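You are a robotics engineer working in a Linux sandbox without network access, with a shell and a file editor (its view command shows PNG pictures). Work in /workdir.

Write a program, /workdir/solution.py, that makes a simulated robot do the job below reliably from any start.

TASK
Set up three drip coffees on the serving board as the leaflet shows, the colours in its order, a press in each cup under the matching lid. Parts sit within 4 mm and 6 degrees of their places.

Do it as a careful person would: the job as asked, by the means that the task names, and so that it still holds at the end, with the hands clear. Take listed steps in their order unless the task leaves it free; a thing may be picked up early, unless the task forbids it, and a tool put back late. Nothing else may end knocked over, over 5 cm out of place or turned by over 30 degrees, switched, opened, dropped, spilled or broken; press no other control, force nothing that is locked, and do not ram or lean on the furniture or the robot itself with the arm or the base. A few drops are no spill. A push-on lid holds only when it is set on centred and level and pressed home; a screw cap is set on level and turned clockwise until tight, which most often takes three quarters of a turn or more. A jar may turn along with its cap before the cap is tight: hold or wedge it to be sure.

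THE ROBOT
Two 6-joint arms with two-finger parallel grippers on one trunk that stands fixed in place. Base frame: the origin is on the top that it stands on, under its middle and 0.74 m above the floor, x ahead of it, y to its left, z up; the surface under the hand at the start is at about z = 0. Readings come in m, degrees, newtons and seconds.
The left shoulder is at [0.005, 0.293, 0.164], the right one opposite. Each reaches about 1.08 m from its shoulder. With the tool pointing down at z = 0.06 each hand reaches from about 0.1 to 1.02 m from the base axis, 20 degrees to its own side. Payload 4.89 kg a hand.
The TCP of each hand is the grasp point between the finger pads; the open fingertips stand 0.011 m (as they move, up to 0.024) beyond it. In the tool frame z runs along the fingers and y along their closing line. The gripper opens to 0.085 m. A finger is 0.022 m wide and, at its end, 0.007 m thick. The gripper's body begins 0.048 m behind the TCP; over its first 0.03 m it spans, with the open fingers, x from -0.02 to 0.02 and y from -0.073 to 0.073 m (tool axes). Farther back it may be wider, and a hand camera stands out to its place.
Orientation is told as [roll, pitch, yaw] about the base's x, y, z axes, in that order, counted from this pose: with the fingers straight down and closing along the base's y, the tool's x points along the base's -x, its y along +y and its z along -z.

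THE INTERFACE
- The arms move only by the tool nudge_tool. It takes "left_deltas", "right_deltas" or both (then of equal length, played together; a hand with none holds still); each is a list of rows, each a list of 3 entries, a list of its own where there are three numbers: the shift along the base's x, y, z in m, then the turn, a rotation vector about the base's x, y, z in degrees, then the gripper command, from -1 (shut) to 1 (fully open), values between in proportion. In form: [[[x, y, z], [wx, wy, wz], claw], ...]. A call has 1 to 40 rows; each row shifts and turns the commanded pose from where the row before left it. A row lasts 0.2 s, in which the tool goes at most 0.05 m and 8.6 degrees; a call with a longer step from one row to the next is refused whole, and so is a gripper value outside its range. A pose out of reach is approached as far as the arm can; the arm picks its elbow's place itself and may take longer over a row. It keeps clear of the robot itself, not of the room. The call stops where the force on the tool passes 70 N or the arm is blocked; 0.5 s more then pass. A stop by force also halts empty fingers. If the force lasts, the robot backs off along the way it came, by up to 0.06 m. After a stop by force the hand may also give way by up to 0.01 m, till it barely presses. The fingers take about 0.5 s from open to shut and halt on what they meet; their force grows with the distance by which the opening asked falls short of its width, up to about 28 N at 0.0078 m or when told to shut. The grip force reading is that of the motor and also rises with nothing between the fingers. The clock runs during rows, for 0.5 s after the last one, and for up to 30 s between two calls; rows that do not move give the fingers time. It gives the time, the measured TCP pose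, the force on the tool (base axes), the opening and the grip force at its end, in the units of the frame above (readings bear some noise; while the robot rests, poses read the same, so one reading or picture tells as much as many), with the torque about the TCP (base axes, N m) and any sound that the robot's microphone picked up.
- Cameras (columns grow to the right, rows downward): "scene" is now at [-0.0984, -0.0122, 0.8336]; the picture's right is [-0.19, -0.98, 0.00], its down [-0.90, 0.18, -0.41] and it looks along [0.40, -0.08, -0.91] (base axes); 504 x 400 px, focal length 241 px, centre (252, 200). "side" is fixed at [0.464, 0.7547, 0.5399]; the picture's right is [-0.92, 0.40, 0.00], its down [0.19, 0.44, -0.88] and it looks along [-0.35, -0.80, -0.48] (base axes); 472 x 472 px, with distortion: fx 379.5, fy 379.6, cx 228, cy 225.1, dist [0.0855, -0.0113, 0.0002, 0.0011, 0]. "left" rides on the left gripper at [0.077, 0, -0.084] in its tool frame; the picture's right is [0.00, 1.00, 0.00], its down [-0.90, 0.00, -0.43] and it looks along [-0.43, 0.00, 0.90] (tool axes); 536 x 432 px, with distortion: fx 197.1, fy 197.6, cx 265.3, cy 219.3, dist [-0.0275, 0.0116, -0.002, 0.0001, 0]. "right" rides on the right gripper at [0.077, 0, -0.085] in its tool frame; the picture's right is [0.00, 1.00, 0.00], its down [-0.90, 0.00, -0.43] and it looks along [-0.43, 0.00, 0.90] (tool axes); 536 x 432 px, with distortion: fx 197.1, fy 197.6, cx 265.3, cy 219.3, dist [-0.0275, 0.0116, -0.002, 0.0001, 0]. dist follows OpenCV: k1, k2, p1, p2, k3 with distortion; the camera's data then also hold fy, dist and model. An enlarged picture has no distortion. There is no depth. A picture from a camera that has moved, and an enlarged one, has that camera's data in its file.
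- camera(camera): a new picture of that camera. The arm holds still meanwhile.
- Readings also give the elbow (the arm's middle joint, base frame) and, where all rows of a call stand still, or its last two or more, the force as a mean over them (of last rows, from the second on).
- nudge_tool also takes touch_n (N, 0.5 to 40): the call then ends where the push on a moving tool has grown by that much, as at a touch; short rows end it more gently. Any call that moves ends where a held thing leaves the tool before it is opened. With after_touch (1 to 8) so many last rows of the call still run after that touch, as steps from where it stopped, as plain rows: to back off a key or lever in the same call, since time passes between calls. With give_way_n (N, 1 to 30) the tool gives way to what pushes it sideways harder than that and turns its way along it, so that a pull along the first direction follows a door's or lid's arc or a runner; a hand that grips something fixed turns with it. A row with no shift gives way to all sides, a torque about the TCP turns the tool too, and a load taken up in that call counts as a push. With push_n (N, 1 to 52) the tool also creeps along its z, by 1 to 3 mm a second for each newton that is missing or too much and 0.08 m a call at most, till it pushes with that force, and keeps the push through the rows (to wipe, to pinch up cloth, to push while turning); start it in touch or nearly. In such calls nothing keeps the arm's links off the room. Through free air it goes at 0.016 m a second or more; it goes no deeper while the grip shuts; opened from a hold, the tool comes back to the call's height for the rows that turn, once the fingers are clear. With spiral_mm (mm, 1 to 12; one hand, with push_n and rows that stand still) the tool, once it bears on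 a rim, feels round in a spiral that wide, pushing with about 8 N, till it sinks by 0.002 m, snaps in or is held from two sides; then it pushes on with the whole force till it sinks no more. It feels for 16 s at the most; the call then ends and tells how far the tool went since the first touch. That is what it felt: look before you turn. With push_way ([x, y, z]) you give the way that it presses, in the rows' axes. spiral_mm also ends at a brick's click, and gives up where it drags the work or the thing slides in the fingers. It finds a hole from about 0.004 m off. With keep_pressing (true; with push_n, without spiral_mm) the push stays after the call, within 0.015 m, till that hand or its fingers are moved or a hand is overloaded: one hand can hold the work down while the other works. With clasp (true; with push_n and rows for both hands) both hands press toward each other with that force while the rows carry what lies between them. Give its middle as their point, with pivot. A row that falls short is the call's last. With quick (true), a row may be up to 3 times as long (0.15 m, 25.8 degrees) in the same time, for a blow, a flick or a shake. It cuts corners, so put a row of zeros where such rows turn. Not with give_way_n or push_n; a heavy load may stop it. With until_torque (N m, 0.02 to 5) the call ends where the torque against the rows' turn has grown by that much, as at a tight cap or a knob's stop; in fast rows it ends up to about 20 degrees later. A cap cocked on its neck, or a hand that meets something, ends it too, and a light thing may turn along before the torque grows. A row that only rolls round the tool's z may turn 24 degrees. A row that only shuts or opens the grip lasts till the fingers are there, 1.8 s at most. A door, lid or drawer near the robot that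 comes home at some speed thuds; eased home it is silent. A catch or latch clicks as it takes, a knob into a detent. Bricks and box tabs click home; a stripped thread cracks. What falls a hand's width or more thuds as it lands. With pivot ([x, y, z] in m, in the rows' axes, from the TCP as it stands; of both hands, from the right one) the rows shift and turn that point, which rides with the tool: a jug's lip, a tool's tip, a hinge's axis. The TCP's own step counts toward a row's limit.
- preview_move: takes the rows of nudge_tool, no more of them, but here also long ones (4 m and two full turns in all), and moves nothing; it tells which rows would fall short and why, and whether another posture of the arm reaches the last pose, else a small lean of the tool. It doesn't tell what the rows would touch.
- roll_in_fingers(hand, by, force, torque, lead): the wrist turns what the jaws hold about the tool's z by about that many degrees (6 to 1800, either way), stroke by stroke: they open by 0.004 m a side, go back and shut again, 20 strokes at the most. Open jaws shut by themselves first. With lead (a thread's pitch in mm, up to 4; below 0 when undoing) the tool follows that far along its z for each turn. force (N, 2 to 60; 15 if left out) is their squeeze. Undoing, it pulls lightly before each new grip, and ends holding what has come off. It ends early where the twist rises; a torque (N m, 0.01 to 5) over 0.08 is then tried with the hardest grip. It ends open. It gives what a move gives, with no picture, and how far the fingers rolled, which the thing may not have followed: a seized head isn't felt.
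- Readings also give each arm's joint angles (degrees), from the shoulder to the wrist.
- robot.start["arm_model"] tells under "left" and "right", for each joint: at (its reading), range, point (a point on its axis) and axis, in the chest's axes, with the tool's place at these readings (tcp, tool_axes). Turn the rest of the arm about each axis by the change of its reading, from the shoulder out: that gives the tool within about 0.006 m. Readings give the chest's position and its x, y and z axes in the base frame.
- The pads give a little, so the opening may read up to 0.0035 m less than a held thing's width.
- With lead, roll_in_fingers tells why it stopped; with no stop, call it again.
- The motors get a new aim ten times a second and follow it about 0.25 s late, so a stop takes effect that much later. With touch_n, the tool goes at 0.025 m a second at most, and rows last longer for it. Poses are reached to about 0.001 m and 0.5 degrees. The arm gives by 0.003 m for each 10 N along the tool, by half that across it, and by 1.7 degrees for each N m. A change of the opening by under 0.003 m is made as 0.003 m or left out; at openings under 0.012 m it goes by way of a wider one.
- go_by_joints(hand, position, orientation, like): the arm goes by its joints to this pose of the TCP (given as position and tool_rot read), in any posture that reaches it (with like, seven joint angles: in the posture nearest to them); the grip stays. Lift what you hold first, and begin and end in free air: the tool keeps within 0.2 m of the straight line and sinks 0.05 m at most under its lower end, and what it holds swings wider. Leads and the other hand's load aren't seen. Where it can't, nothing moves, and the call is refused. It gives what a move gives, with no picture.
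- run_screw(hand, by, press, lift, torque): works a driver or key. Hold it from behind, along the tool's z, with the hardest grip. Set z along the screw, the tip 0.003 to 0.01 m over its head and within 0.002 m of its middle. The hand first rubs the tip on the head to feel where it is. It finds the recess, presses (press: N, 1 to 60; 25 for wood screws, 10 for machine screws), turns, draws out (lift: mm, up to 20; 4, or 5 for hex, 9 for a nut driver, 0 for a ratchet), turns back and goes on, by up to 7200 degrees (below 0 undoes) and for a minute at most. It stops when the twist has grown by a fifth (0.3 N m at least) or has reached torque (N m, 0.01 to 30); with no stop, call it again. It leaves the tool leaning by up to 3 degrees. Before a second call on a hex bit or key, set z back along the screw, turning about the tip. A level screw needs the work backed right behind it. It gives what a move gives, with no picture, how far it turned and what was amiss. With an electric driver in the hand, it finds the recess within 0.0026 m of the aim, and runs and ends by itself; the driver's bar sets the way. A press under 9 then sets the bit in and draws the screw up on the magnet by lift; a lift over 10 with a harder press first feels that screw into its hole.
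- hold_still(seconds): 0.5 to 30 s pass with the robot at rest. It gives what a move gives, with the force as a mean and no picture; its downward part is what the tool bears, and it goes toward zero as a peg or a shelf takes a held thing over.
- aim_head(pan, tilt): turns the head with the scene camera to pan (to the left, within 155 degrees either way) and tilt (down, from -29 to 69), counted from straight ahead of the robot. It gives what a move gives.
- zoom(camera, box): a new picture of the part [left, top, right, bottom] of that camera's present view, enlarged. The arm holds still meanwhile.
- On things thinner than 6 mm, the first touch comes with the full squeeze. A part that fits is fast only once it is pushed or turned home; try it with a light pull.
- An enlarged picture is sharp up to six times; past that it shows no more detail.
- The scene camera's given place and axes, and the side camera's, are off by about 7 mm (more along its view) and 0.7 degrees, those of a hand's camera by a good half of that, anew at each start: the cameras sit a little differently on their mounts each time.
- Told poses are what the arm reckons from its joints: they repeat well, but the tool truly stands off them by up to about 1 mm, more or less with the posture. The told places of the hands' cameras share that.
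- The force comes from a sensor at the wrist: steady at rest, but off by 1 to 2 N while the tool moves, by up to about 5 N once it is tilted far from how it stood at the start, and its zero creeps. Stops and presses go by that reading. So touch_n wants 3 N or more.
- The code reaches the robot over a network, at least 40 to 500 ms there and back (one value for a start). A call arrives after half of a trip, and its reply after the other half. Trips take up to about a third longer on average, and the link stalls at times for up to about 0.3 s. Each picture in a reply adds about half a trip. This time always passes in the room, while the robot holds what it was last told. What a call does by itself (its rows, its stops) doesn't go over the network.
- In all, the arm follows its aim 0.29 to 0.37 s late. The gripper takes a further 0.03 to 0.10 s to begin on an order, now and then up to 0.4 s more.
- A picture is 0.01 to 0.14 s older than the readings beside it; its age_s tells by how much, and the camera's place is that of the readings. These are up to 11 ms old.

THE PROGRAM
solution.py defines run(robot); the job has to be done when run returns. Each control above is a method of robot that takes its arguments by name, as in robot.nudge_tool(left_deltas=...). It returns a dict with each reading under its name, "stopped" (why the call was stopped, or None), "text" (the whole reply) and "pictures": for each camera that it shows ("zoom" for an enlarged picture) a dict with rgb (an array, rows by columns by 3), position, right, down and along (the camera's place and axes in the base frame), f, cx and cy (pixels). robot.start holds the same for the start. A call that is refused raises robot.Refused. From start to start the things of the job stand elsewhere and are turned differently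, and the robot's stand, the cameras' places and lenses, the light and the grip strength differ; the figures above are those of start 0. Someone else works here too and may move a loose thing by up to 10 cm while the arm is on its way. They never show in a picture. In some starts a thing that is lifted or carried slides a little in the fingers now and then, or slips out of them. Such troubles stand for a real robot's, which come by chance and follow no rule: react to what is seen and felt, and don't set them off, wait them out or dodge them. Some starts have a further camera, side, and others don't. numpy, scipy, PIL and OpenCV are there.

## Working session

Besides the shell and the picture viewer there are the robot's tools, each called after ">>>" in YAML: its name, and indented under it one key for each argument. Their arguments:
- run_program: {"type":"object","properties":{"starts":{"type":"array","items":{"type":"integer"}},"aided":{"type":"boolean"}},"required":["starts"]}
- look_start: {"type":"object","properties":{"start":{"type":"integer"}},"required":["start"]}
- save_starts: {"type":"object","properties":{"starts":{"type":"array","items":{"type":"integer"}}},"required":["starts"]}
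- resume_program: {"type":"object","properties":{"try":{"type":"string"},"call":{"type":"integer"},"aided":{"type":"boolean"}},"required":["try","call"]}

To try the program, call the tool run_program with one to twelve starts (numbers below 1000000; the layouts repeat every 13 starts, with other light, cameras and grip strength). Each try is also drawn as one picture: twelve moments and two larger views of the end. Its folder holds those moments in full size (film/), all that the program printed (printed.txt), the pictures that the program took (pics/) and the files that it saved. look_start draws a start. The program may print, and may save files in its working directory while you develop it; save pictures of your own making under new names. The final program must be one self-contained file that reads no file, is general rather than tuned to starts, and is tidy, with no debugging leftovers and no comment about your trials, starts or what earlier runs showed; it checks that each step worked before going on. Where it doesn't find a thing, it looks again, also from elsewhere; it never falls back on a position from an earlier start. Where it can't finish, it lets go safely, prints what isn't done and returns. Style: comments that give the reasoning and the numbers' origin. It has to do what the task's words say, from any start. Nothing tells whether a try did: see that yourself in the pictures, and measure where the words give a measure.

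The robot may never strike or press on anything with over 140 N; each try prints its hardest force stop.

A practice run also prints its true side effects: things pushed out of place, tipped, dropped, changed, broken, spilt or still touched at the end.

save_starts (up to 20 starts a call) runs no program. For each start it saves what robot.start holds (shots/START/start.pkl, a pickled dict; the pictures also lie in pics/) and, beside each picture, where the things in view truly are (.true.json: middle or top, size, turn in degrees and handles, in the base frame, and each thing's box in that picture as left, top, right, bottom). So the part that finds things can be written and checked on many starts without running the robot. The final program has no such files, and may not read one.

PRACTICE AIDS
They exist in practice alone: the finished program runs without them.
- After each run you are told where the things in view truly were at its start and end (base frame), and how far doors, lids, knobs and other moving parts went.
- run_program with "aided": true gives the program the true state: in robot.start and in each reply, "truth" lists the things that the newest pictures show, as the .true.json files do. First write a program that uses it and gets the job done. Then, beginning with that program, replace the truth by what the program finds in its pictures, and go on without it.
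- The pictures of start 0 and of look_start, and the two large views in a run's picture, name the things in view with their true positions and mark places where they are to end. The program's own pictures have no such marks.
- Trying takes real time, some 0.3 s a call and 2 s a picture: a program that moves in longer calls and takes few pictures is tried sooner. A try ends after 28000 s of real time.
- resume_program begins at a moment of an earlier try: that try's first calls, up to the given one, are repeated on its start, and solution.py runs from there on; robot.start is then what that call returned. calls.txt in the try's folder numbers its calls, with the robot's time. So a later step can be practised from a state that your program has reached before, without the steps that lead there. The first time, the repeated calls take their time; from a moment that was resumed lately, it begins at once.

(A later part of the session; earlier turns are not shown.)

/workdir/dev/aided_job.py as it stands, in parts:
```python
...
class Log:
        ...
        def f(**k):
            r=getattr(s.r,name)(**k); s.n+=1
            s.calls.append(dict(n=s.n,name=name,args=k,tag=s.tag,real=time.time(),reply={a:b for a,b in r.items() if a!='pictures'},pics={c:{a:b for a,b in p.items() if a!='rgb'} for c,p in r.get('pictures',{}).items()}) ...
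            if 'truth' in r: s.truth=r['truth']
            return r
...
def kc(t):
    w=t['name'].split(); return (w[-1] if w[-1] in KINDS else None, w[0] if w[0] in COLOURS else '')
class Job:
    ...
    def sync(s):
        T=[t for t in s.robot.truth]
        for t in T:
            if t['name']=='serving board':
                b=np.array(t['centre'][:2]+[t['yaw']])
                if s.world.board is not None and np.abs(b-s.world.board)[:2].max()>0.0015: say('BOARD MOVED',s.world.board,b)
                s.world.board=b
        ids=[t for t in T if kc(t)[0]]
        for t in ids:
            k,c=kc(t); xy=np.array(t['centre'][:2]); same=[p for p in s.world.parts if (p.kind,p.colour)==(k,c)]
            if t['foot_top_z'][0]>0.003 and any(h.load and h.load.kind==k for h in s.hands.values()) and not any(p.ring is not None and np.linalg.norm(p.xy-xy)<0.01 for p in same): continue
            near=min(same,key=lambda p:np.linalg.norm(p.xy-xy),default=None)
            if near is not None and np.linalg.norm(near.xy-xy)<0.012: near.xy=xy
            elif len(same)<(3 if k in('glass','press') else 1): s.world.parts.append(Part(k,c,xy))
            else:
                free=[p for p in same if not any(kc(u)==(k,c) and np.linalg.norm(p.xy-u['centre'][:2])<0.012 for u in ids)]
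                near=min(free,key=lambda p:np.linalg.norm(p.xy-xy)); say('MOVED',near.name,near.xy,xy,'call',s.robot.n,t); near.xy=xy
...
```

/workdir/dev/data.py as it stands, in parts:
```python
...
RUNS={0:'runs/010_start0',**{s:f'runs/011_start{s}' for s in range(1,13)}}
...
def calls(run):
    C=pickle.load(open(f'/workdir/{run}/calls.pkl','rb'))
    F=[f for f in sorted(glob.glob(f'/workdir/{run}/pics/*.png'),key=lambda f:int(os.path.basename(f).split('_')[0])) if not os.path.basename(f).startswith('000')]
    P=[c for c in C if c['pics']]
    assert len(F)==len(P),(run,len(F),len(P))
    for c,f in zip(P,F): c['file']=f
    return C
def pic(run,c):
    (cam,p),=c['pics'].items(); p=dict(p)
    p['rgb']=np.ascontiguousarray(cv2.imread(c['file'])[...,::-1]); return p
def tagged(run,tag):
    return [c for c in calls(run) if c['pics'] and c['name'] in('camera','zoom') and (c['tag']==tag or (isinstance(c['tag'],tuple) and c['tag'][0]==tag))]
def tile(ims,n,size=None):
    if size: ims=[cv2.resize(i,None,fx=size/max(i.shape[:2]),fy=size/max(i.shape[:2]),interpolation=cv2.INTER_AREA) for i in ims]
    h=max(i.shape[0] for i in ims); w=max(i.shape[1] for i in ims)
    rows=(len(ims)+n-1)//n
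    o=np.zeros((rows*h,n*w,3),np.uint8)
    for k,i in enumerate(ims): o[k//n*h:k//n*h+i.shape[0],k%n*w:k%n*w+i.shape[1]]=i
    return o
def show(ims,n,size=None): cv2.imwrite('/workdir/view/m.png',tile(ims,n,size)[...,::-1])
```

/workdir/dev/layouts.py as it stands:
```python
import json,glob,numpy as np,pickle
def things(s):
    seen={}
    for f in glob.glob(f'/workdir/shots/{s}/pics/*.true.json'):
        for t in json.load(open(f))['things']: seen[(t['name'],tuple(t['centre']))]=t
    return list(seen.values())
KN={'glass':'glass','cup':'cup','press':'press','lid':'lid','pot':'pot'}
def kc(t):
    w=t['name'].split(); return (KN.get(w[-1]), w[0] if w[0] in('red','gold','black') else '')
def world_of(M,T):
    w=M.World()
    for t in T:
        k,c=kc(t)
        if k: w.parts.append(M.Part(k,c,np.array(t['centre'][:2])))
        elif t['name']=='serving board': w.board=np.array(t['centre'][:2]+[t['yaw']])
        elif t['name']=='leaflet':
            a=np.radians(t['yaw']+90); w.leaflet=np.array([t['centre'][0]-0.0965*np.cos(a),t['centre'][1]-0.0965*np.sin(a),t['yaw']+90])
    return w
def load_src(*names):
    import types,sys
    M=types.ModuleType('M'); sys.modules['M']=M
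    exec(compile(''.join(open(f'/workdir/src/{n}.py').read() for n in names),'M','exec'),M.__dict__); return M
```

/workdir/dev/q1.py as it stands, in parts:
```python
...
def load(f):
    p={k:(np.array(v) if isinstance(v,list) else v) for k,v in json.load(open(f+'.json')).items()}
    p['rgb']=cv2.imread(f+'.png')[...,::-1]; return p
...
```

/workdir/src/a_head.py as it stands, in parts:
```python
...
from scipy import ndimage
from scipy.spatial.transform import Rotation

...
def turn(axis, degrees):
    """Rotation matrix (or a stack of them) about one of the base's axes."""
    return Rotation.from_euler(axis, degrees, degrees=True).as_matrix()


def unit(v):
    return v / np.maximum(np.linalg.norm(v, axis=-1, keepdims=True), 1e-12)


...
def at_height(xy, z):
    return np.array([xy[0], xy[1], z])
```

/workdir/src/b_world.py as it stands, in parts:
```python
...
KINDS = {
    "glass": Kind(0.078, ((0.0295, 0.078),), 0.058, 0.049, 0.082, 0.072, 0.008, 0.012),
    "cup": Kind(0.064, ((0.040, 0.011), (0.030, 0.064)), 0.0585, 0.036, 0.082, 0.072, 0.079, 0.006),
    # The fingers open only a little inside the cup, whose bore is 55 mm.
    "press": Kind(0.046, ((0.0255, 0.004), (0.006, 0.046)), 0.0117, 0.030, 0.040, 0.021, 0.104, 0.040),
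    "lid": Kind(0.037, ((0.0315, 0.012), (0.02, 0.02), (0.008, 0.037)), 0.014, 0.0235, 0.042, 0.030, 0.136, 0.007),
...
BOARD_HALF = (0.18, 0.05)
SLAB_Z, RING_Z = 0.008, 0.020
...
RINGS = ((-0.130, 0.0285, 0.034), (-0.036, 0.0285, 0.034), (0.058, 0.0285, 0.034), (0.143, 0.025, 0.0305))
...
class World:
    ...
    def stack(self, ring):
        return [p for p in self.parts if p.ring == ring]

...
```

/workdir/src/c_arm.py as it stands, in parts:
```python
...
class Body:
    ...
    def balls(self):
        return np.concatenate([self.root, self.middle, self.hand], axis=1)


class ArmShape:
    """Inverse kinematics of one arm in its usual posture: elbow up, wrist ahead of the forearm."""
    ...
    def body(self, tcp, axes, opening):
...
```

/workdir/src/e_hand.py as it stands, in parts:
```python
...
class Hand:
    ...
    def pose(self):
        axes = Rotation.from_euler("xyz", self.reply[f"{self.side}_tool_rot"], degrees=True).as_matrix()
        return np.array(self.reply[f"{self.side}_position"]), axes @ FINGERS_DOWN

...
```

```bash
cd /workdir && cat > src/f_fit.py <<'EOF'


# ---------------------------------------------------------------------------------------------
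# Fitting a known shape's outline to the edges in a picture
# ---------------------------------------------------------------------------------------------

EDGE_CONTRAST = 0.02      # a step of this size in tone counts half; the grain stays well under it


class Picture:
    """An enlarged picture, which has no distortion. mount corrects the camera's told place."""

    def __init__(self, data, mount=np.zeros(6)):
        self.data = data
        self.rgb = data["rgb"]
        # The root evens out edges on black parts and edges on bright ones.
        self.tone = cv2.GaussianBlur(np.sqrt(self.rgb.astype(np.float32) / 255), (0, 0), 0.8)
        self.place(mount)
        self.blockers = np.zeros((0, 4))      # the robot's balls, which hide what is behind them

    def place(self, mount):
        told = Rotation.from_matrix(np.column_stack([self.data[k] for k in ("right", "down", "along")]))
        self.position, self.axes = moved((np.array(self.data["position"]), told.as_matrix()), mount)

    def project(self, points):
        seen = (points - self.position) @ self.axes
        return [self.data["cx"], self.data["cy"]] + self.data["f"] * seen[..., :2] / np.maximum(seen[..., 2:], 1e-3)

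    def sample(self, pixels, image=None):
        flat = pixels.reshape(-1, pixels.shape[-2], 2).astype(np.float32)
        values = cv2.remap(self.tone if image is None else image, flat, None, cv2.INTER_LINEAR,
                           borderMode=cv2.BORDER_REPLICATE)
        return values.reshape(pixels.shape[:-1] + (-1,))

    def pixel_size(self, point):
        return np.linalg.norm(point - self.position) / self.data["f"]

    def in_frame(self, points):
        pixels = self.project(points)
        return ((pixels > 3) & (pixels < np.array(self.rgb.shape[1::-1]) - 4)).all(axis=-1)

    def shows(self, points):
        """Which points are in the frame and not behind the robot."""
        rays = points - self.position
        length = np.linalg.norm(rays, axis=1, keepdims=True)
        centres = self.blockers[:, :3] - self.position
        along = np.clip(rays / length @ centres.T, 0, length)
        miss_squared = (centres ** 2).sum(1) - 2 * along * (rays / length @ centres.T) + along ** 2
        return self.in_frame(points) & (miss_squared > self.blockers[:, 3] ** 2).all(axis=1)


def moved(pose, change):
    """A pose (origin, axes) after a shift and a turn (in radians), both along its own axes."""
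    return pose[0] + pose[1] @ change[:3], pose[1] @ Rotation.from_rotvec(change[3:]).as_matrix()


def upright(origin, yaw=0.0):
    return np.array(origin, float), turn("z", yaw)


def placed(pose, points):
    return pose[0] + points @ pose[1].T


def circle(radius, z, count=48):
    """Points of a level circle and the tangents there, as rows (x, y, z, dx, dy, dz)."""
    angle = (np.arange(count) + 0.5) * 2 * np.pi / count
    c, s, one = np.cos(angle), np.sin(angle), np.ones(count)
    return np.column_stack([radius * c, radius * s, z * one, -s, c, 0 * one])


def line(start, end, count):
    start, end = np.array(start, float), np.array(end, float)
    t = (np.arange(count)[:, None] + 0.5) / count
    return np.column_stack([start + t * (end - start), np.tile(unit(end - start), (count, 1))])


class Edges:
    """How much of an edge there is across an outline, at each of its points and up to reach pixels off."""

    def __init__(self, picture, pose, outline, reach):
        self.picture, self.points = picture, outline[:, :3]
        self.pixels = picture.project(placed(pose, self.points))
        along = unit(picture.project(placed(pose, self.points + 1e-4 * outline[:, 3:6])) - self.pixels)
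        self.normals = along[:, ::-1] * [1, -1]
        reach = int(np.ceil(2 * reach))
        self.offsets = np.arange(-reach, reach + 1) / 2
        spots = self.pixels[:, None] + (np.arange(-reach - 6, reach + 7) / 2)[:, None] * self.normals[:, None]
        before, on, after = (picture.sample(spots + step * along[:, None]) for step in (-1.5, 0, 1.5))
        tone = (before + on + after) / 3
        across = np.linalg.norm(tone[:, 4:] - tone[:, :-4], axis=2)
        lengthwise = np.linalg.norm(after - before, axis=2)[:, 2:-2] * 2 / 3
        # An edge runs along the outline and is a peak across it; a shadow's slow fade is none.
        self.contrast = np.maximum(across - lengthwise, 0)[:, 4:-4]
        self.slope = across[:, 3:-3]
        self.peaks = (across[:, 4:-4] >= across[:, 3:-5]) & (across[:, 4:-4] > across[:, 5:-3])
        self.strength = self.peaks * self.contrast ** 2 / (self.contrast ** 2 + EDGE_CONTRAST ** 2)

    def rates(self, pose):
        """Pixels across the outline per unit of each of the six changes of the pose."""
        moves = [self.picture.project(placed(moved(pose, 1e-5 * e), self.points)) - self.pixels for e in np.eye(6)]
        return (np.array(moves) * self.normals).sum(axis=2).T / 1e-5

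    def nearest(self, width):
        """For each point, the offset of the best edge within about width pixels, and its weight."""
        merit = self.strength * np.exp(-0.5 * (self.offsets / width) ** 2)
        rows, best = np.arange(len(merit)), merit.argmax(axis=1)
        low, top, high = (self.slope[rows, best + k] for k in range(3))
        fraction = np.clip(0.5 * (low - high) / np.minimum(low - 2 * top + high, -1e-6), -0.5, 0.5)
        return self.offsets[best] + fraction / 2, merit[rows, best]


@dataclass
class Fit:
    pose: tuple
    support: float        # the share of the visible outline that lies on an edge
    share_seen: float     # the share of the outline that neither the frame nor the robot cuts off
    edges: Edges = None

    @property
    def xy(self):
        return self.pose[0][:2]


def fit_outline(picture, outline_at, pose, spans, hidden=None):
    """Moves a shape until its outline lies on the picture's edges.

    outline_at gives the outline as seen from a point in the shape's frame. spans are how far each of
    the pose's six changes is searched, 0 where it is known. hidden tells which points are covered.
    """
    spans = np.array(spans, float)
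    free = spans > 0

    def edges_at(pose, reach):
        outline = outline_at((picture.position - pose[0]) @ pose[1])
        points = placed(pose, outline[:, :3])
        seen = picture.shows(points)
        share = seen.mean()
        if hidden is not None:
            seen &= ~hidden(points)
        return (Edges(picture, pose, outline[seen], reach) if seen.sum() >= 15 else None), share

    # A search on ever finer grids cannot be caught by a near, wrong edge as a descent could.
    start, window = pose, spans
    per_axis = {1: 41, 2: 31, 3: 15}.get(free.sum(), 7)
    while True:
        edges, share = edges_at(pose, 1)
        if edges is None:
            return Fit(pose, 0.0, share)
        rates = edges.rates(pose)
        swing = np.percentile(np.abs(rates) * window, 90, axis=0)
        edges, _ = edges_at(pose, min(np.linalg.norm(swing), 70) + 2)
        step = 2 * swing.max() / (per_axis - 1)
        ticks = [np.linspace(-w, w, 2 * int(np.ceil(s / step - 0.01)) + 1) if w else [0.0] for w, s in zip(window, swing)]
        changes = np.array(list(itertools.product(*ticks)))
        slack = max(0.5 * step, 0.7)
        blunt = ndimage.grey_dilation(edges.strength, structure=-0.5 * (np.arange(-40, 41)[None] / 2 / slack) ** 2 * 0.5)
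        columns = np.clip(np.rint(2 * changes @ rates.T).astype(int) + len(edges.offsets) // 2, 0, len(edges.offsets) - 1)
        pose = moved(pose, changes[blunt[np.arange(len(rates)), columns].sum(axis=1).argmax()])
        if step < 1.5:
            break
        window = np.minimum(window, window * 1.5 * step / np.maximum(swing, 1e-9))

    for width in (1.5, 1.0, 1.0, 0.8):
        edges, share = edges_at(pose, 3)
        if edges is None:
            return Fit(pose, 0.0, share)
        offsets, weights = edges.nearest(width)
        rates = edges.rates(pose)[:, free]
        gone = np.concatenate([(pose[0] - start[0]) @ start[1], Rotation.from_matrix(start[1].T @ pose[1]).as_rotvec()])
        pull = 1.0 / spans[free] ** 2       # toward the start, for what the outline does not tell
        change = np.zeros(6)
        change[free] = np.linalg.solve(rates.T * weights @ rates + np.diag(pull),
                                       rates.T * weights @ offsets - pull * gone[free])
        pose = moved(pose, change)
    edges, share = edges_at(pose, 3)
    return Fit(pose, 0.0, share) if edges is None else Fit(pose, edges.nearest(1.0)[1].mean(), share, edges)
EOF
cat >> dev/data.py <<'EOF'
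import sys; sys.path.insert(0,'/workdir/dev')
from layouts import load_src,kc
def pinhole(p):
    if 'dist' not in p: return p
    K=np.array([[p['f'],0,p['cx']],[0,p.get('fy',p['f']),p['cy']],[0,0,1]]); K2=K.copy(); K2[1,1]=p['f']
    q=dict(p); m=cv2.initUndistortRectifyMap(K,np.array(p['dist']),None,K2,p['rgb'].shape[1::-1],cv2.CV_32FC1)
    q['rgb']=cv2.remap(p['rgb'],*m,cv2.INTER_CUBIC,borderMode=cv2.BORDER_REPLICATE); del q['dist']; return q
AM=pickle.load(open('/workdir/shots/0/start.pkl','rb'))['arm_model']
def tool(M,reply,side):
    return np.array(reply[side+'_position']),M.Rotation.from_euler('xyz',reply[side+'_tool_rot'],degrees=True).as_matrix()@M.FINGERS_DOWN
def last_reply(run,c):
    if 'left_position' in c['reply']: return c['reply']
    return [k for k in calls(run) if k['n']<c['n'] and 'left_position' in k['reply']][-1]['reply']
def picture(M,run,c,mounts={}):
    cam=c['args']['camera']; P=M.Picture(pinhole(pic(run,c)),mounts.get(cam,np.zeros(6))); P.cam=cam
    r=last_reply(run,c); B=[M.MAST]
    for s in M.SIDES:
        t,a=tool(M,r,s); B.append(M.ArmShape(s,AM[s]).body(t[None],a[None],r[s+'_grip_width']).balls()[0])
    B=np.vstack(B); P.blockers=B[np.linalg.norm(B[:,:3]-P.position,axis=1)>B[:,3]+0.02]
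    return P
def truth(c,name=None): return [t for t in c['reply']['truth'] if name is None or name in t['name']]
def draw(P,edges,im=None,scale=1):
    im=cv2.resize(P.rgb,None,fx=scale,fy=scale,interpolation=cv2.INTER_CUBIC) if im is None else im
    if edges is None: return im
    o,w=edges.nearest(1.0)
    for p,k in zip(edges.pixels,w): cv2.circle(im,tuple(int(round(v*16)) for v in (p+0.5)*scale-0.5),12,(int(255*(1-k)),int(255*k),255*(k<0.5)),-1,cv2.LINE_AA,4)
    return im
EOF
python3 - <<'EOF'
import sys; sys.path.insert(0,'/workdir/dev')
from data import *
r=RUNS[5]
c=tagged(r,'calib')[0]; print(c['reply'].keys(), c['pics'])
c=tagged(r,'near')[0]; print(c['reply'].keys(), c['pics'],c['args'])
show([pic(RUNS[s],c)['rgb'] for s in (5,8) for c in tagged(RUNS[s],'calib')],3)
EOF
```

```text
dict_keys(['stopped', 'text', 'taken', 'truth']) {'left': {'position': array([0.2209, 0.0586, 0.2443]), 'right': array([-0.8651,  0.5015, -0.0029]), 'down': array([0.4515, 0.7814, 0.4308]), 'along': array([ 0.2183,  0.3714, -0.9025]), 'f': 197.1, 'cx': 265.3, 'cy': 219.3, 'fy': 197.6, 'dist': array([-0.0275,  0.0116, -0.002 ,  0.0001,  0.    ]), 'model': 'radial', 'age_s': 0.07}}
dict_keys(['stopped', 'text', '3.09 times; it has an f, cx and cy of its own', 'truth']) {'zoom': {'position': array([0.3103, 0.407 , 0.1898]), 'right': array([-3.458e-01,  9.384e-01, -2.000e-04]), 'down': array([0.8467, 0.312 , 0.4309]), 'along': array([ 0.4044,  0.1488, -0.9024]), 'f': 608.2, 'cx': 272.0, 'cy': 201.5, 'age_s': 0.095}} {'camera': 'left', 'box': [194, 154, 334, 294]}
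```

View /workdir/view/m.png

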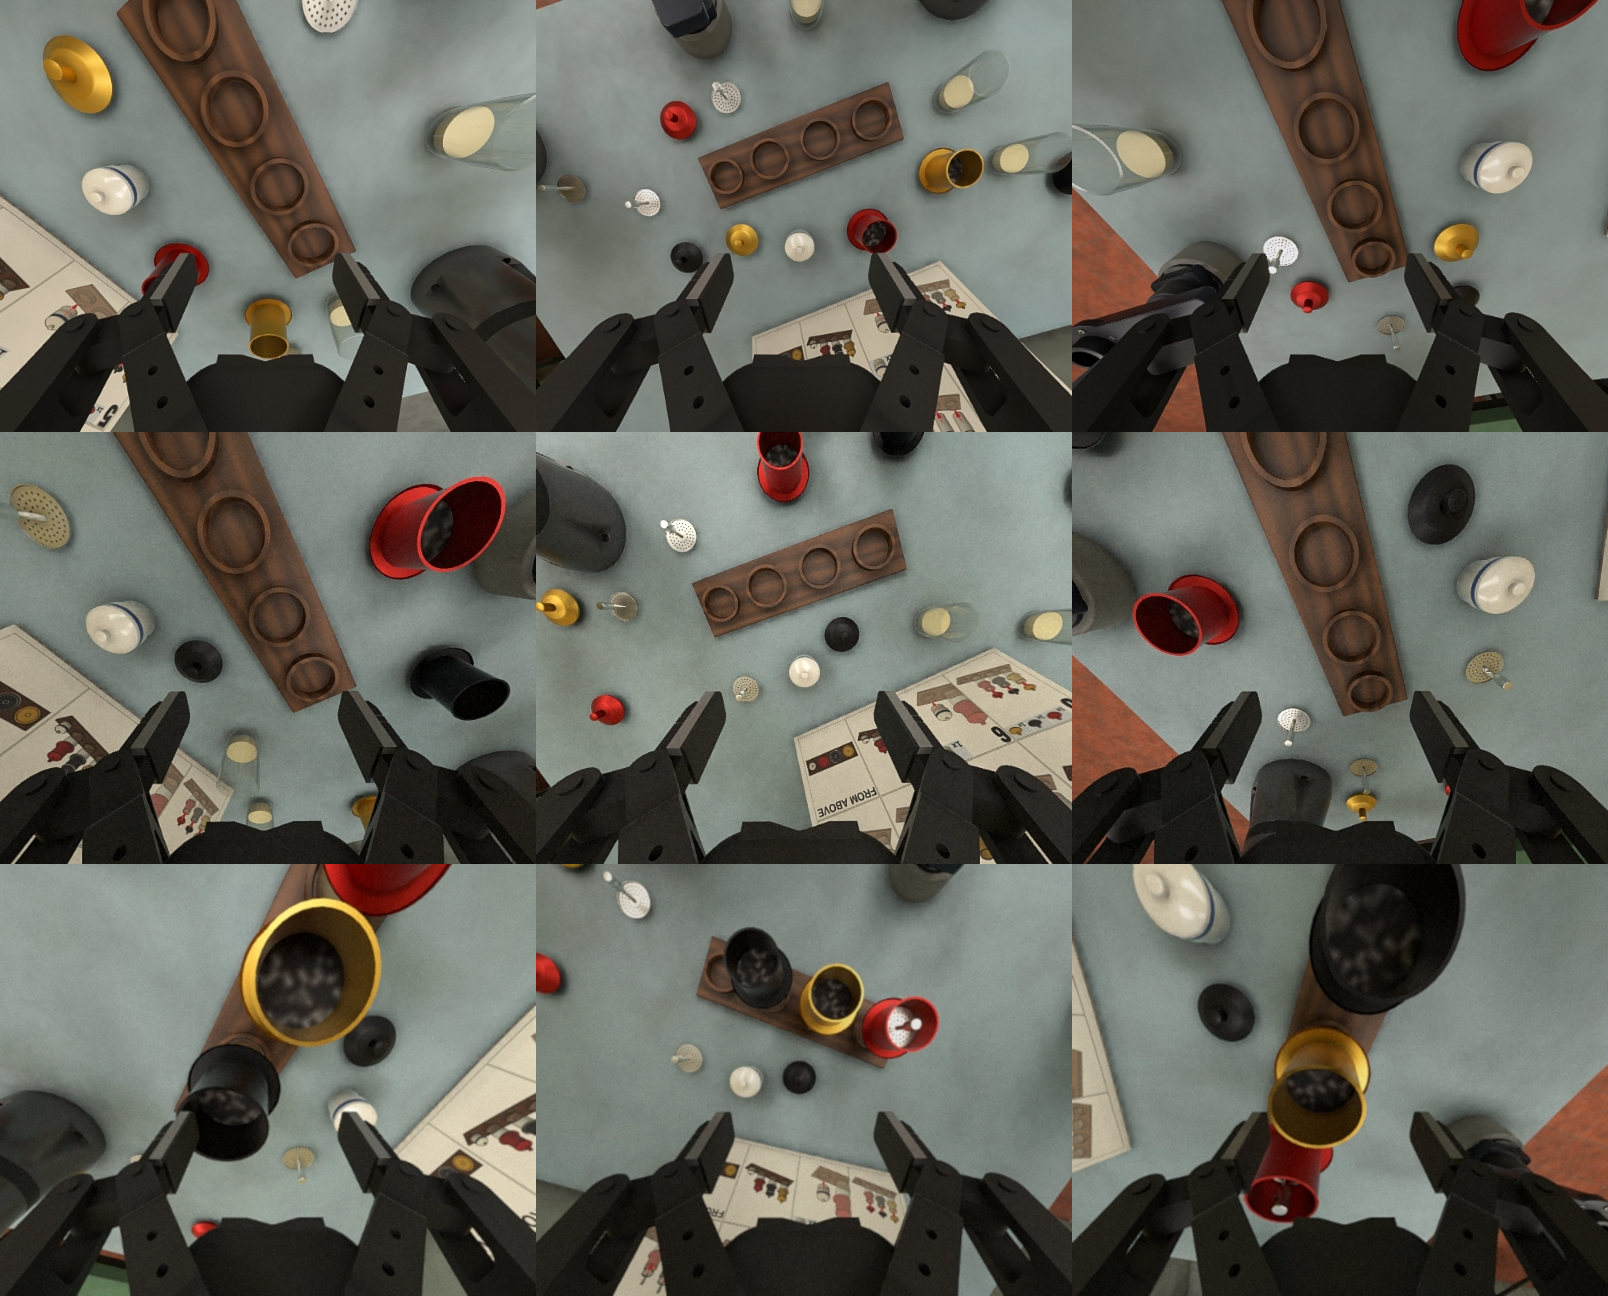

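```bash
cd /workdir && cat > src/g_board.py <<'EOF'


def board_outline(_eye=None):
    """The slab's top edge and each ring's two top edges."""
    x, y = BOARD_HALF
    corners = [(x, y, SLAB_Z), (-x, y, SLAB_Z), (-x, -y, SLAB_Z), (x, -y, SLAB_Z)]
    pieces = [line(corners[k - 1], corners[k], 60 if k % 2 else 20) for k in range(4)]
    for along, inner, outer in RINGS:
        pieces += [circle(radius, RING_Z, 40) + [along, 0, 0, 0, 0, 0] for radius in (inner, outer)]
    return np.vstack(pieces)


def fit_board(picture, board, within, hidden=None):
    start = upright(at_height(board, 0), board[2])
    return fit_outline(picture, board_outline, start, (within, within, 0, 0, 0, within / 0.25), hidden)


def board_place(pose):
    return np.array([*pose[0][:2], np.degrees(np.arctan2(pose[1][1, 0], pose[1][0, 0]))])


def fit_mount(pictures, board):
    """A hand camera's mounting error and the board's place, from views of the board from several sides.

    Gives also the worst view's support. Each view is first fitted by itself, to find the right edges.
    """
    fits = [fit_board(picture, board, 0.025) for picture in pictures]
    fits = [fit_outline(p, board_outline, f.pose, (0.004, 0.004, 0.008, 0, 0, 0)) for p, f in zip(pictures, fits)]
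    poses, guess = [f.pose for f in fits], np.concatenate([np.zeros(6), board])
    usual_error = np.array([0.004] * 3 + [0.007] * 3)       # as the robot's description gives it

    def board_pose(values):
        return upright(at_height(values[6:8], 0), values[8])

    for width in (2.0, 1.5, 1.0, 0.8):
        matches = []
        for picture, pose in zip(pictures, poses):
            outline = board_outline()
            edges = Edges(picture, pose, outline[picture.shows(placed(pose, outline[:, :3]))], 5)
            matches.append((edges, *edges.nearest(width)))

        def misses(values):
            rows = [values[:6] / usual_error]
            for edges, offsets, weights in matches:
                edges.picture.place(values[:6])
                shift = edges.picture.project(placed(board_pose(values), edges.points)) - edges.pixels
                rows.append(((shift * edges.normals).sum(axis=1) - offsets) * np.sqrt(weights))
            return np.concatenate(rows)

        guess = least_squares(misses, guess, x_scale=[*usual_error, 0.004, 0.004, 1.0], loss="soft_l1").x
        misses(guess)
        poses = [board_pose(guess)] * len(pictures)
    return guess[:6], guess[6:], min(weights.mean() for _, _, weights in matches)
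EOF
sed -i 's/^from scipy.spatial.transform import Rotation/from scipy.optimize import least_squares\nfrom scipy.spatial.transform import Rotation/' src/a_head.py
cat > dev/t_calib.py <<'EOF'
import sys,time; sys.path.insert(0,'/workdir/dev')
from data import *
M=load_src('a_head','b_world','c_arm','d_plan','f_fit','g_board')
np.set_printoptions(precision=2,suppress=True,linewidth=200)
out={}; ims=[]
for s,r in RUNS.items():
    C=[c for c in tagged(r,'calib') if c['args']['camera']=='left']
    if not C: continue
    t=truth(C[0],'board')[0]; b=np.array(t['centre'][:2]+[t['yaw']]); P=[picture(M,r,c) for c in C]; t0=time.time()
    m,B,sup=M.fit_mount(P,b+[0.012,-0.009,1.5]); out[s]=dict(left=m,board=B)
    print(s,len(C),'mount mm',m[:3]*1000,'deg',np.degrees(m[3:]),'board err',(B-b)*[1000,1000,1],'sup %.2f'%sup,'%.1fs'%(time.time()-t0))
    if s in(5,0):
        for p in P: ims.append(draw(p,M.fit_board(p,B,0.002).edges,scale=1.25))
pickle.dump(out,open('/workdir/dev/mounts.pkl','wb')); show(ims,3)
EOF
python3 dev/t_calib.py
```

```text
0 3 mount mm [ 3.24 -1.88 -3.21] deg [-0.05  0.06 -0.06] board err [ 0.78 -0.37 -0.31] sup 0.73 0.3sTraceback (most recent call last):
  File "/workdir/dev/t_calib.py", line 13, in <module>
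    for p in P: ims.append(draw(p,M.fit_board(p,B,0.002).edges,scale=1.25))
                           ~~~~^^^^^^^^^^^^^^^^^^^^^^^^^^^^^^^^^^^^^^^^^^^
  File "/workdir/dev/data.py", line 50, in draw
    for p,k in zip(edges.pixels,w): cv2.circle(im,tuple(int(round(v*16)) for v in (p+0.5)*scale-0.5),12,(int(255*(1-k)),int(255*k),255*(k<0.5)),-1,cv2.LINE_AA,4)
                                    ~~~~~~~~~~^^^^^^^^^^^^^^^^^^^^^^^^^^^^^^^^^^^^^^^^^^^^^^^^^^^^^^^^^^^^^^^^^^^^^^^^^^^^^^^^^^^^^^^^^^^^^^^^^^^^^^^^^^^^^^^^^^^
cv2.error: OpenCV(4.12.0) :-1: error: (-5:Bad argument) in function 'circle'
> Overload resolution failed:
>  - Scalar value for argument 'color' is not numeric
>  - Scalar value for argument 'color' is not numeric
```

View /workdir/view/m.png

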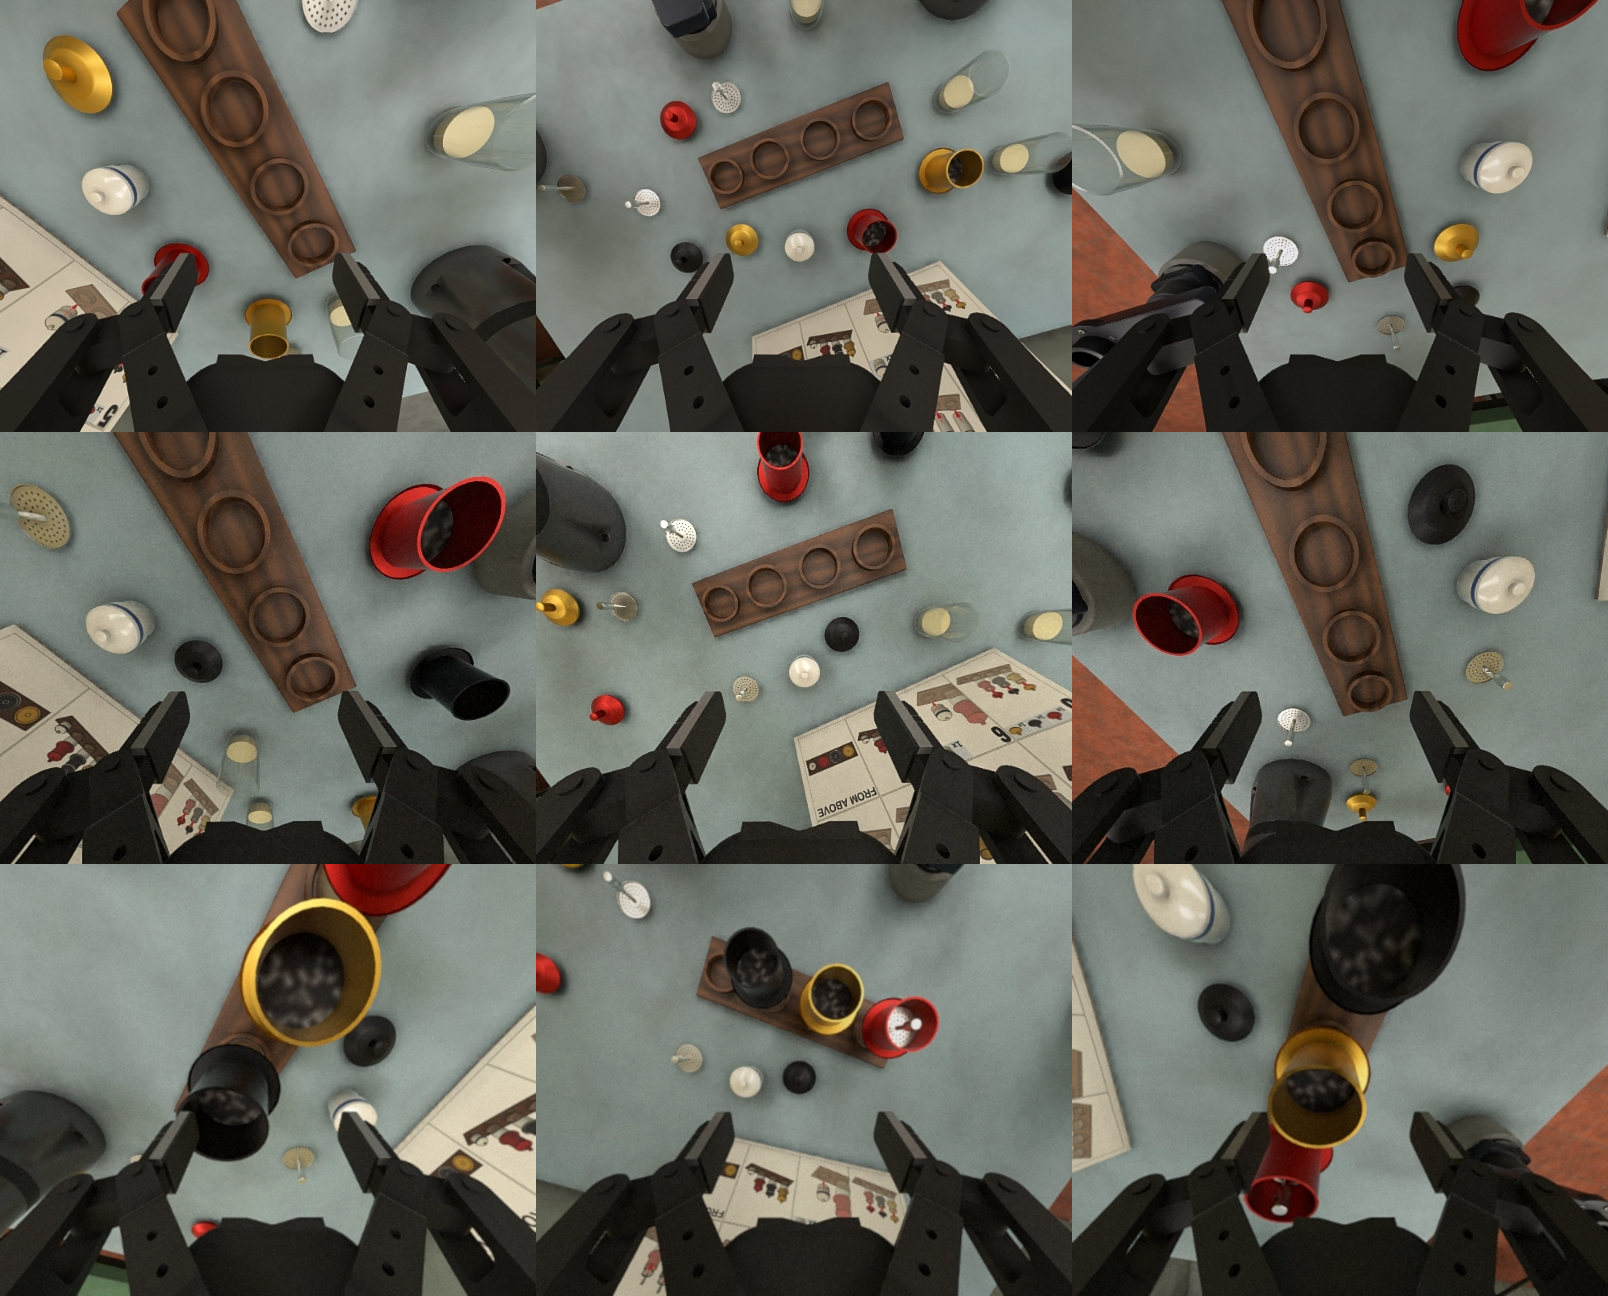

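```bash
cd /workdir && sed -i 's/255\*(k<0.5))/int(255*(k<0.5)))/' dev/data.py && python3 dev/t_calib.py
```

```text
0 3 mount mm [ 3.24 -1.88 -3.21] deg [-0.05  0.06 -0.06] board err [ 0.78 -0.37 -0.31] sup 0.73 0.3s
1 3 mount mm [-0.95  5.17  3.25] deg [-0.13  0.14  0.01] board err [0.65 0.9  0.18] sup 0.66 0.3s
2 1 mount mm [-0.   -0.27  0.56] deg [-0.34  0.13  0.06] board err [-0.35  5.95 -0.12] sup 0.74 0.1s
3 3 mount mm [-0.55 -2.21  4.66] deg [-0.39  0.26  0.07] board err [0.23 0.33 0.61] sup 0.69 0.4s
4 3 mount mm [-1.41 -2.71 -5.13] deg [-0.42  0.42  0.13] board err [-0.57 -0.75  0.17] sup 0.69 0.3s
5 3 mount mm [ 0.73  1.91 -3.12] deg [ 0.66  0.12 -0.11] board err [ 0.53 -0.52 -0.06] sup 0.72 0.3s
7 3 mount mm [ 0.96  8.22 -6.23] deg [ 0.19  0.   -0.24] board err [0.3  0.84 0.8 ] sup 0.70 0.4s
8 3 mount mm [ 0.99 -0.69  8.96] deg [-0.06  0.31  0.  ] board err [ 0.23 -0.49  0.04] sup 0.72 0.4s
9 3 mount mm [ 2.67 -3.64 -5.06] deg [-0.21  0.23  0.01] board err [ 1.08  0.57 -0.13] sup 0.72 0.3s
10 3 mount mm [ 1.88 -0.54  0.97] deg [-0.45 -0.3  -0.12] board err [-0.29  0.42  0.26] sup 0.71 0.3s
11 3 mount mm [-1.01  1.39 -1.56] deg [-0.08  0.03 -0.07] board err [1.1  0.81 0.25] sup 0.71 0.3s
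12 3 mount mm [-0.77  1.84  2.76] deg [0.01 0.16 0.06] board err [-0.14  0.7   0.62] sup 0.71 0.3s
```

```bash
cd /workdir && cat > dev/t_prof.py <<'EOF'
import sys,time; sys.path.insert(0,'/workdir/dev')
from data import *
M=load_src('a_head','b_world','c_arm','d_plan','f_fit','g_board')
mounts=pickle.load(open('/workdir/dev/mounts.pkl','rb'))
R=np.arange(0.001,0.046,0.00025); Z=np.arange(-0.004,0.086,0.0005)
acc={k:np.zeros((len(Z),len(R))) for k in M.KINDS}; n={k:0 for k in M.KINDS}
A=np.radians(np.arange(0,360,7.5)); D=np.stack([np.cos(A),np.sin(A),0*A],-1)
for s,r in RUNS.items():
    if s not in mounts or s==2: continue
    for c in calls(r):
        if not c['pics'] or c['args'].get('camera')!='left': continue
        tag=c['tag'][0] if isinstance(c['tag'],tuple) else c['tag']
        if tag not in('calib','near','target','look','hover'): continue
        P=None
        for t in truth(c):
            k,col=kc(t)
            if not k or t['tilt']>0 or col=='black': continue
            z0=t['foot_top_z'][0]
            if z0>0.001 and not(tag=='target' and abs(z0-M.KINDS[k].seat_z)<0.0015): continue
            if P is None: P=picture(M,r,c,mounts[s])
            o=np.array(t['centre'][:2]+[z0])
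            if P.pixel_size(o)>0.0011 or not P.shows(o[None]+np.vstack([D*0.03,D*0.03+[0,0,M.KINDS[k].height]])).mean()>0.8: continue
            X=o+R[None,:,None,None]*D[None,None]+Z[:,None,None,None]*M.UP
            p=P.project(X); T=M.unit(np.roll(p,1,2)-np.roll(p,-1,2)); N=T[...,::-1]*[1,-1]
            g=np.linalg.norm(P.sample(p+N)-P.sample(p-N),axis=-1)-np.linalg.norm(P.sample(p+T)-P.sample(p-T),axis=-1); g=np.maximum(g,0)
            acc[k]+=(g**2/(g**2+0.03**2)).mean(-1); n[k]+=1
ims=[]
for k,a in acc.items():
    a=a/n[k]; im=cv2.applyColorMap(cv2.resize(np.uint8(255*a/a.max())[::-1],None,fx=2,fy=4,interpolation=cv2.INTER_CUBIC),cv2.COLORMAP_TURBO)[...,::-1].copy()
    for z in range(0,90,10): y=int((Z[-1]-z/1000)/0.0005*4+2); cv2.line(im,(0,y),(20,y),(255,255,255)); cv2.putText(im,str(z),(22,y+4),0,0.4,(255,255,255))
    for q in range(10,50,10): x=int((q/1000-R[0])/0.00025*2+1); cv2.line(im,(x,0),(x,15),(255,255,255))
    ims.append(im); b=M.ndimage.gaussian_filter(a,1); pk=np.argwhere((b==M.ndimage.maximum_filter(b,(7,5)))&(b>0.35*b.max()))
    print(k,n[k],[(round(R[j]*1000,1).item(),round(Z[i]*1000,1).item(),round(b[i,j],2).item()) for i,j in sorted(pk,key=lambda q:-b[tuple(q)])[:10]])
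show(ims,5)
EOF
python3 dev/t_prof.py
```

```text
glass 116 [(24.5, 27.5, 0.39), (26.3, 12.5, 0.37), (27.0, 7.0, 0.36), (29.0, 79.5, 0.32), (40.2, 83.5, 0.31), (34.5, 44.5, 0.29), (33.2, 39.0, 0.29), (33.0, 55.0, 0.29), (42.5, 71.5, 0.29), (39.5, 1.5, 0.28)]
cup 45 [(40.2, 13.0, 0.67), (30.3, 64.5, 0.63), (31.0, 61.0, 0.61), (27.2, 65.5, 0.58), (29.2, 70.0, 0.54), (35.8, 36.5, 0.5), (34.5, 43.0, 0.5), (27.0, 27.0, 0.46), (20.5, 75.0, 0.42), (23.8, 50.0, 0.42)]
press 40 [(25.5, 4.5, 0.67), (5.5, 46.5, 0.53), (22.5, 31.0, 0.45), (6.2, 29.0, 0.44), (21.0, 42.0, 0.42), (32.8, 26.5, 0.42), (20.2, 48.0, 0.41), (19.8, 51.5, 0.41), (37.0, 4.0, 0.4), (31.0, 35.5, 0.4)]
lid 13 [(31.5, 9.5, 0.71), (7.2, 36.0, 0.4), (30.3, 3.5, 0.36), (19.5, 19.0, 0.32), (21.2, 24.0, 0.3), (5.0, 16.0, 0.28), (9.3, 40.0, 0.27)]
pot 5 [(26.3, 44.0, 0.48), (25.0, 32.0, 0.29), (24.8, 16.5, 0.29), (5.0, 60.5, 0.27), (22.3, -1.0, 0.24), (1.0, 47.5, 0.22), (20.5, 4.0, 0.18), (18.3, -3.0, 0.17)]
```

View /workdir/view/m.png

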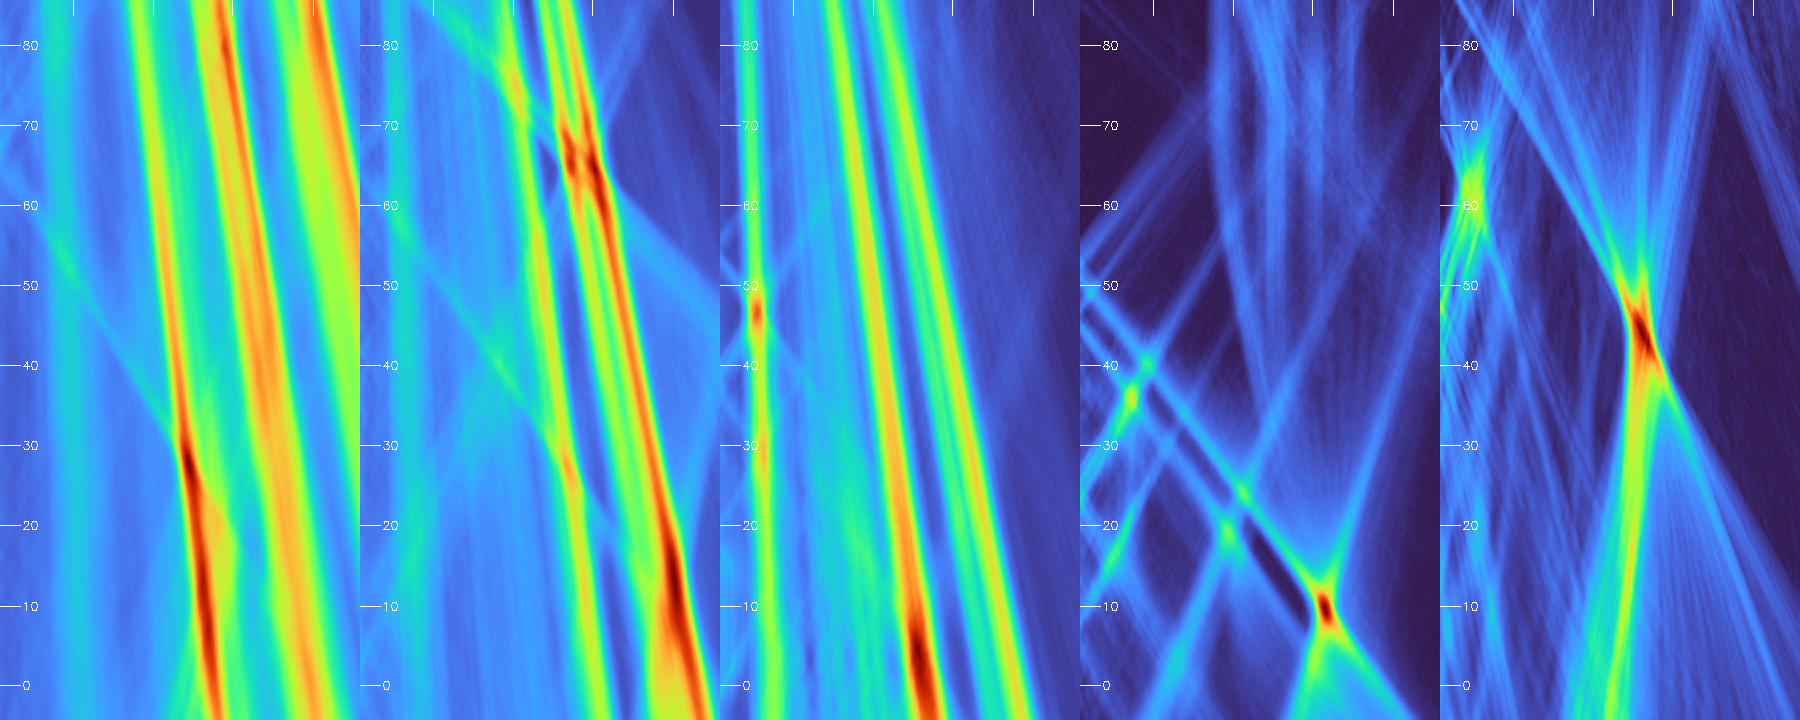

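```bash
cd /workdir && cat > src/g_shapes.py <<'EOF'


class Shape:
    """A round part as the camera sees it. The numbers are (radius, height) in mm.

    solid is the section of what is opaque; circles are its sharp edges; walls are the stretches of
    the section whose flanks show against the background.
    """
    CELL = 0.00025

    def __init__(self, solid, circles, walls):
        self.circles, self.walls = np.array(circles) / 1000, np.array(walls).reshape(-1, 2, 2) / 1000
        section = np.array(solid) / 1000
        self.radius, self.top = section.max(axis=0)
        cells = np.zeros((int(self.top / self.CELL) + 3, int(self.radius / self.CELL) + 3), np.uint8)
        cv2.fillPoly(cells, [np.rint(section / self.CELL).astype(np.int32)], 1)
        self.cells = cv2.erode(cells, np.ones((3, 3))) > 0      # so that an edge does not hide itself

    def hides(self, points, eye):
        """Which points the part covers for an eye; both are given in the part's frame."""
        rays = unit(eye - points)
        nearest = -(points * rays).sum(axis=1, keepdims=True) + rays[:, 2:] * self.top / 2
        reach = np.hypot(self.radius, self.top / 2)
        spots = points[:, None] + np.maximum(nearest + np.arange(-reach, reach, 0.001), 0.001)[..., None] * rays[:, None]
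        rows = np.rint(spots[..., 2] / self.CELL).astype(int)
        columns = np.rint(np.hypot(spots[..., 0], spots[..., 1]) / self.CELL).astype(int)
        inside = self.cells[np.clip(rows, -1, len(self.cells) - 1), np.minimum(columns, self.cells.shape[1] - 1)]
        return inside.any(axis=1)

    def outline(self, eye):
        pieces = [circle(radius, z, int(10 + 1500 * radius)) for radius, z in self.circles]
        bearing, distance = np.arctan2(eye[1], eye[0]), max(np.hypot(eye[0], eye[1]), 1e-6)
        for (r0, z0), (r1, z1) in self.walls:
            # A cone's flanks are where its radius at the eye's height is tangent to the line of sight.
            cosine = (r0 + (r1 - r0) * (eye[2] - z0) / (z1 - z0)) / distance
            for angle in (bearing + np.array([-1, 1]) * np.arccos(cosine) if abs(cosine) < 0.9 else ()):
                c, s = np.cos(angle), np.sin(angle)
                count = int(2 + 300 * (z1 - z0) * distance / np.linalg.norm(eye))
                pieces.append(line((r0 * c, r0 * s, z0), (r1 * c, r1 * s, z1), count))
        outline = np.vstack(pieces)
        return outline[~self.hides(outline[:, :3], eye)]


SHAPES = {
    # Of a glass, only the milk in it is opaque.
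    "glass": Shape(solid=((0, 9), (23.5, 9), (24.5, 27), (0, 27)),
                   circles=((24.5, 27), (29.5, 78), (27.5, 78), (25.5, 0)),
                   walls=(((25.5, 0), (29.5, 78)),)),
    "cup": Shape(solid=((0, 0), (24.5, 0), (24.5, 7), (40, 9), (40, 11.5), (38, 11.5), (29, 9), (29, 62), (30, 62),
                        (30, 64), (27.5, 64), (27.5, 27), (0, 27)),
                 circles=((40, 11.5), (30, 64), (27.5, 64), (27.5, 27)),
                 walls=(((29, 12), (29, 62)),)),
    "press": Shape(solid=((0, 0), (25.5, 0), (25.5, 4), (3, 2), (3, 29), (5.7, 29), (5.7, 46), (0, 46)),
                   circles=((25.5, 4), (5.7, 46)),
                   walls=(((3, 4), (3, 29)), ((5.7, 29), (5.7, 46)))),
    "lid": Shape(solid=((0, 0), (26, 0), (26, 7), (31.5, 8), (31.5, 9.5), (20, 19), (7, 21), (7.2, 37), (0, 37)),
                 circles=((31.5, 9), (7.2, 37)),
                 walls=(((7, 23), (7.2, 37)),)),
    "pot": Shape(solid=((0, 0), (22, 0), (25, 16), (25, 41), (26, 42), (26, 45), (15, 50), (5, 52), (5, 61), (0, 61)),
                 circles=((26, 44), (5, 61), (22, 0)),
                 walls=(((22, 0), (25, 16)), ((25, 16), (25, 41)))),
}
EOF
cat > dev/t_over.py <<'EOF'
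import sys,time; sys.path.insert(0,'/workdir/dev')
from data import *
M=load_src('a_head','b_world','c_arm','d_plan','f_fit','g_board','g_shapes')
mounts=pickle.load(open('/workdir/dev/mounts.pkl','rb'))
s=int(sys.argv[1]); tag=sys.argv[2]; r=RUNS[s]; ims=[]
for name in sys.argv[3:]:
    c=[c for c in tagged(r,tag) if c['tag'][1]==name and c['args']['camera']=='left'][0]
    P=picture(M,r,c,mounts[s]); tcp=tool(M,last_reply(r,c),'left')[0]
    t=min([t for t in truth(c) if ' '.join(kc(t)[::-1]).strip()==name] if ' ' in name else truth(c,name),key=lambda t:np.linalg.norm(np.array(t['centre'])-tcp))
    k=kc(t)[0]; o=np.array(t['centre'][:2]+[t['foot_top_z'][0]]); t0=time.time()
    f=M.fit_outline(P,M.SHAPES[k].outline,M.upright(o+[0.004,-0.005,0]),(0.012,0.012,0.004,0,0,0))
    print(name,((f.pose[0]-o)*1000).round(2),round(f.support,2),round(f.share_seen,2),round(time.time()-t0,2))
    im=draw(P,f.edges,scale=2); u,v=(P.project(o+[0,0,M.KINDS[k].height/2])*2).astype(int); ims.append(np.pad(im,((340,340),(340,340),(0,0)))[v:v+680,u+20:u+660])
show(ims,3)
EOF
python3 dev/t_over.py 5 near glass "red cup" press "gold lid" pot "gold cup"
```

```text
glass [-0.21  0.53 -0.18] 0.43 1.0 0.04Traceback (most recent call last):
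  File "/workdir/dev/t_over.py", line 9, in <module>
    t=min([t for t in truth(c) if ' '.join(kc(t)[::-1]).strip()==name] if ' ' in name else truth(c,name),key=lambda t:np.linalg.norm(np.array(t['centre'])-tcp))
                                  ~~~~~~~~^^^^^^^^^^^^^
TypeError: sequence item 1: expected str instance, NoneType found
```

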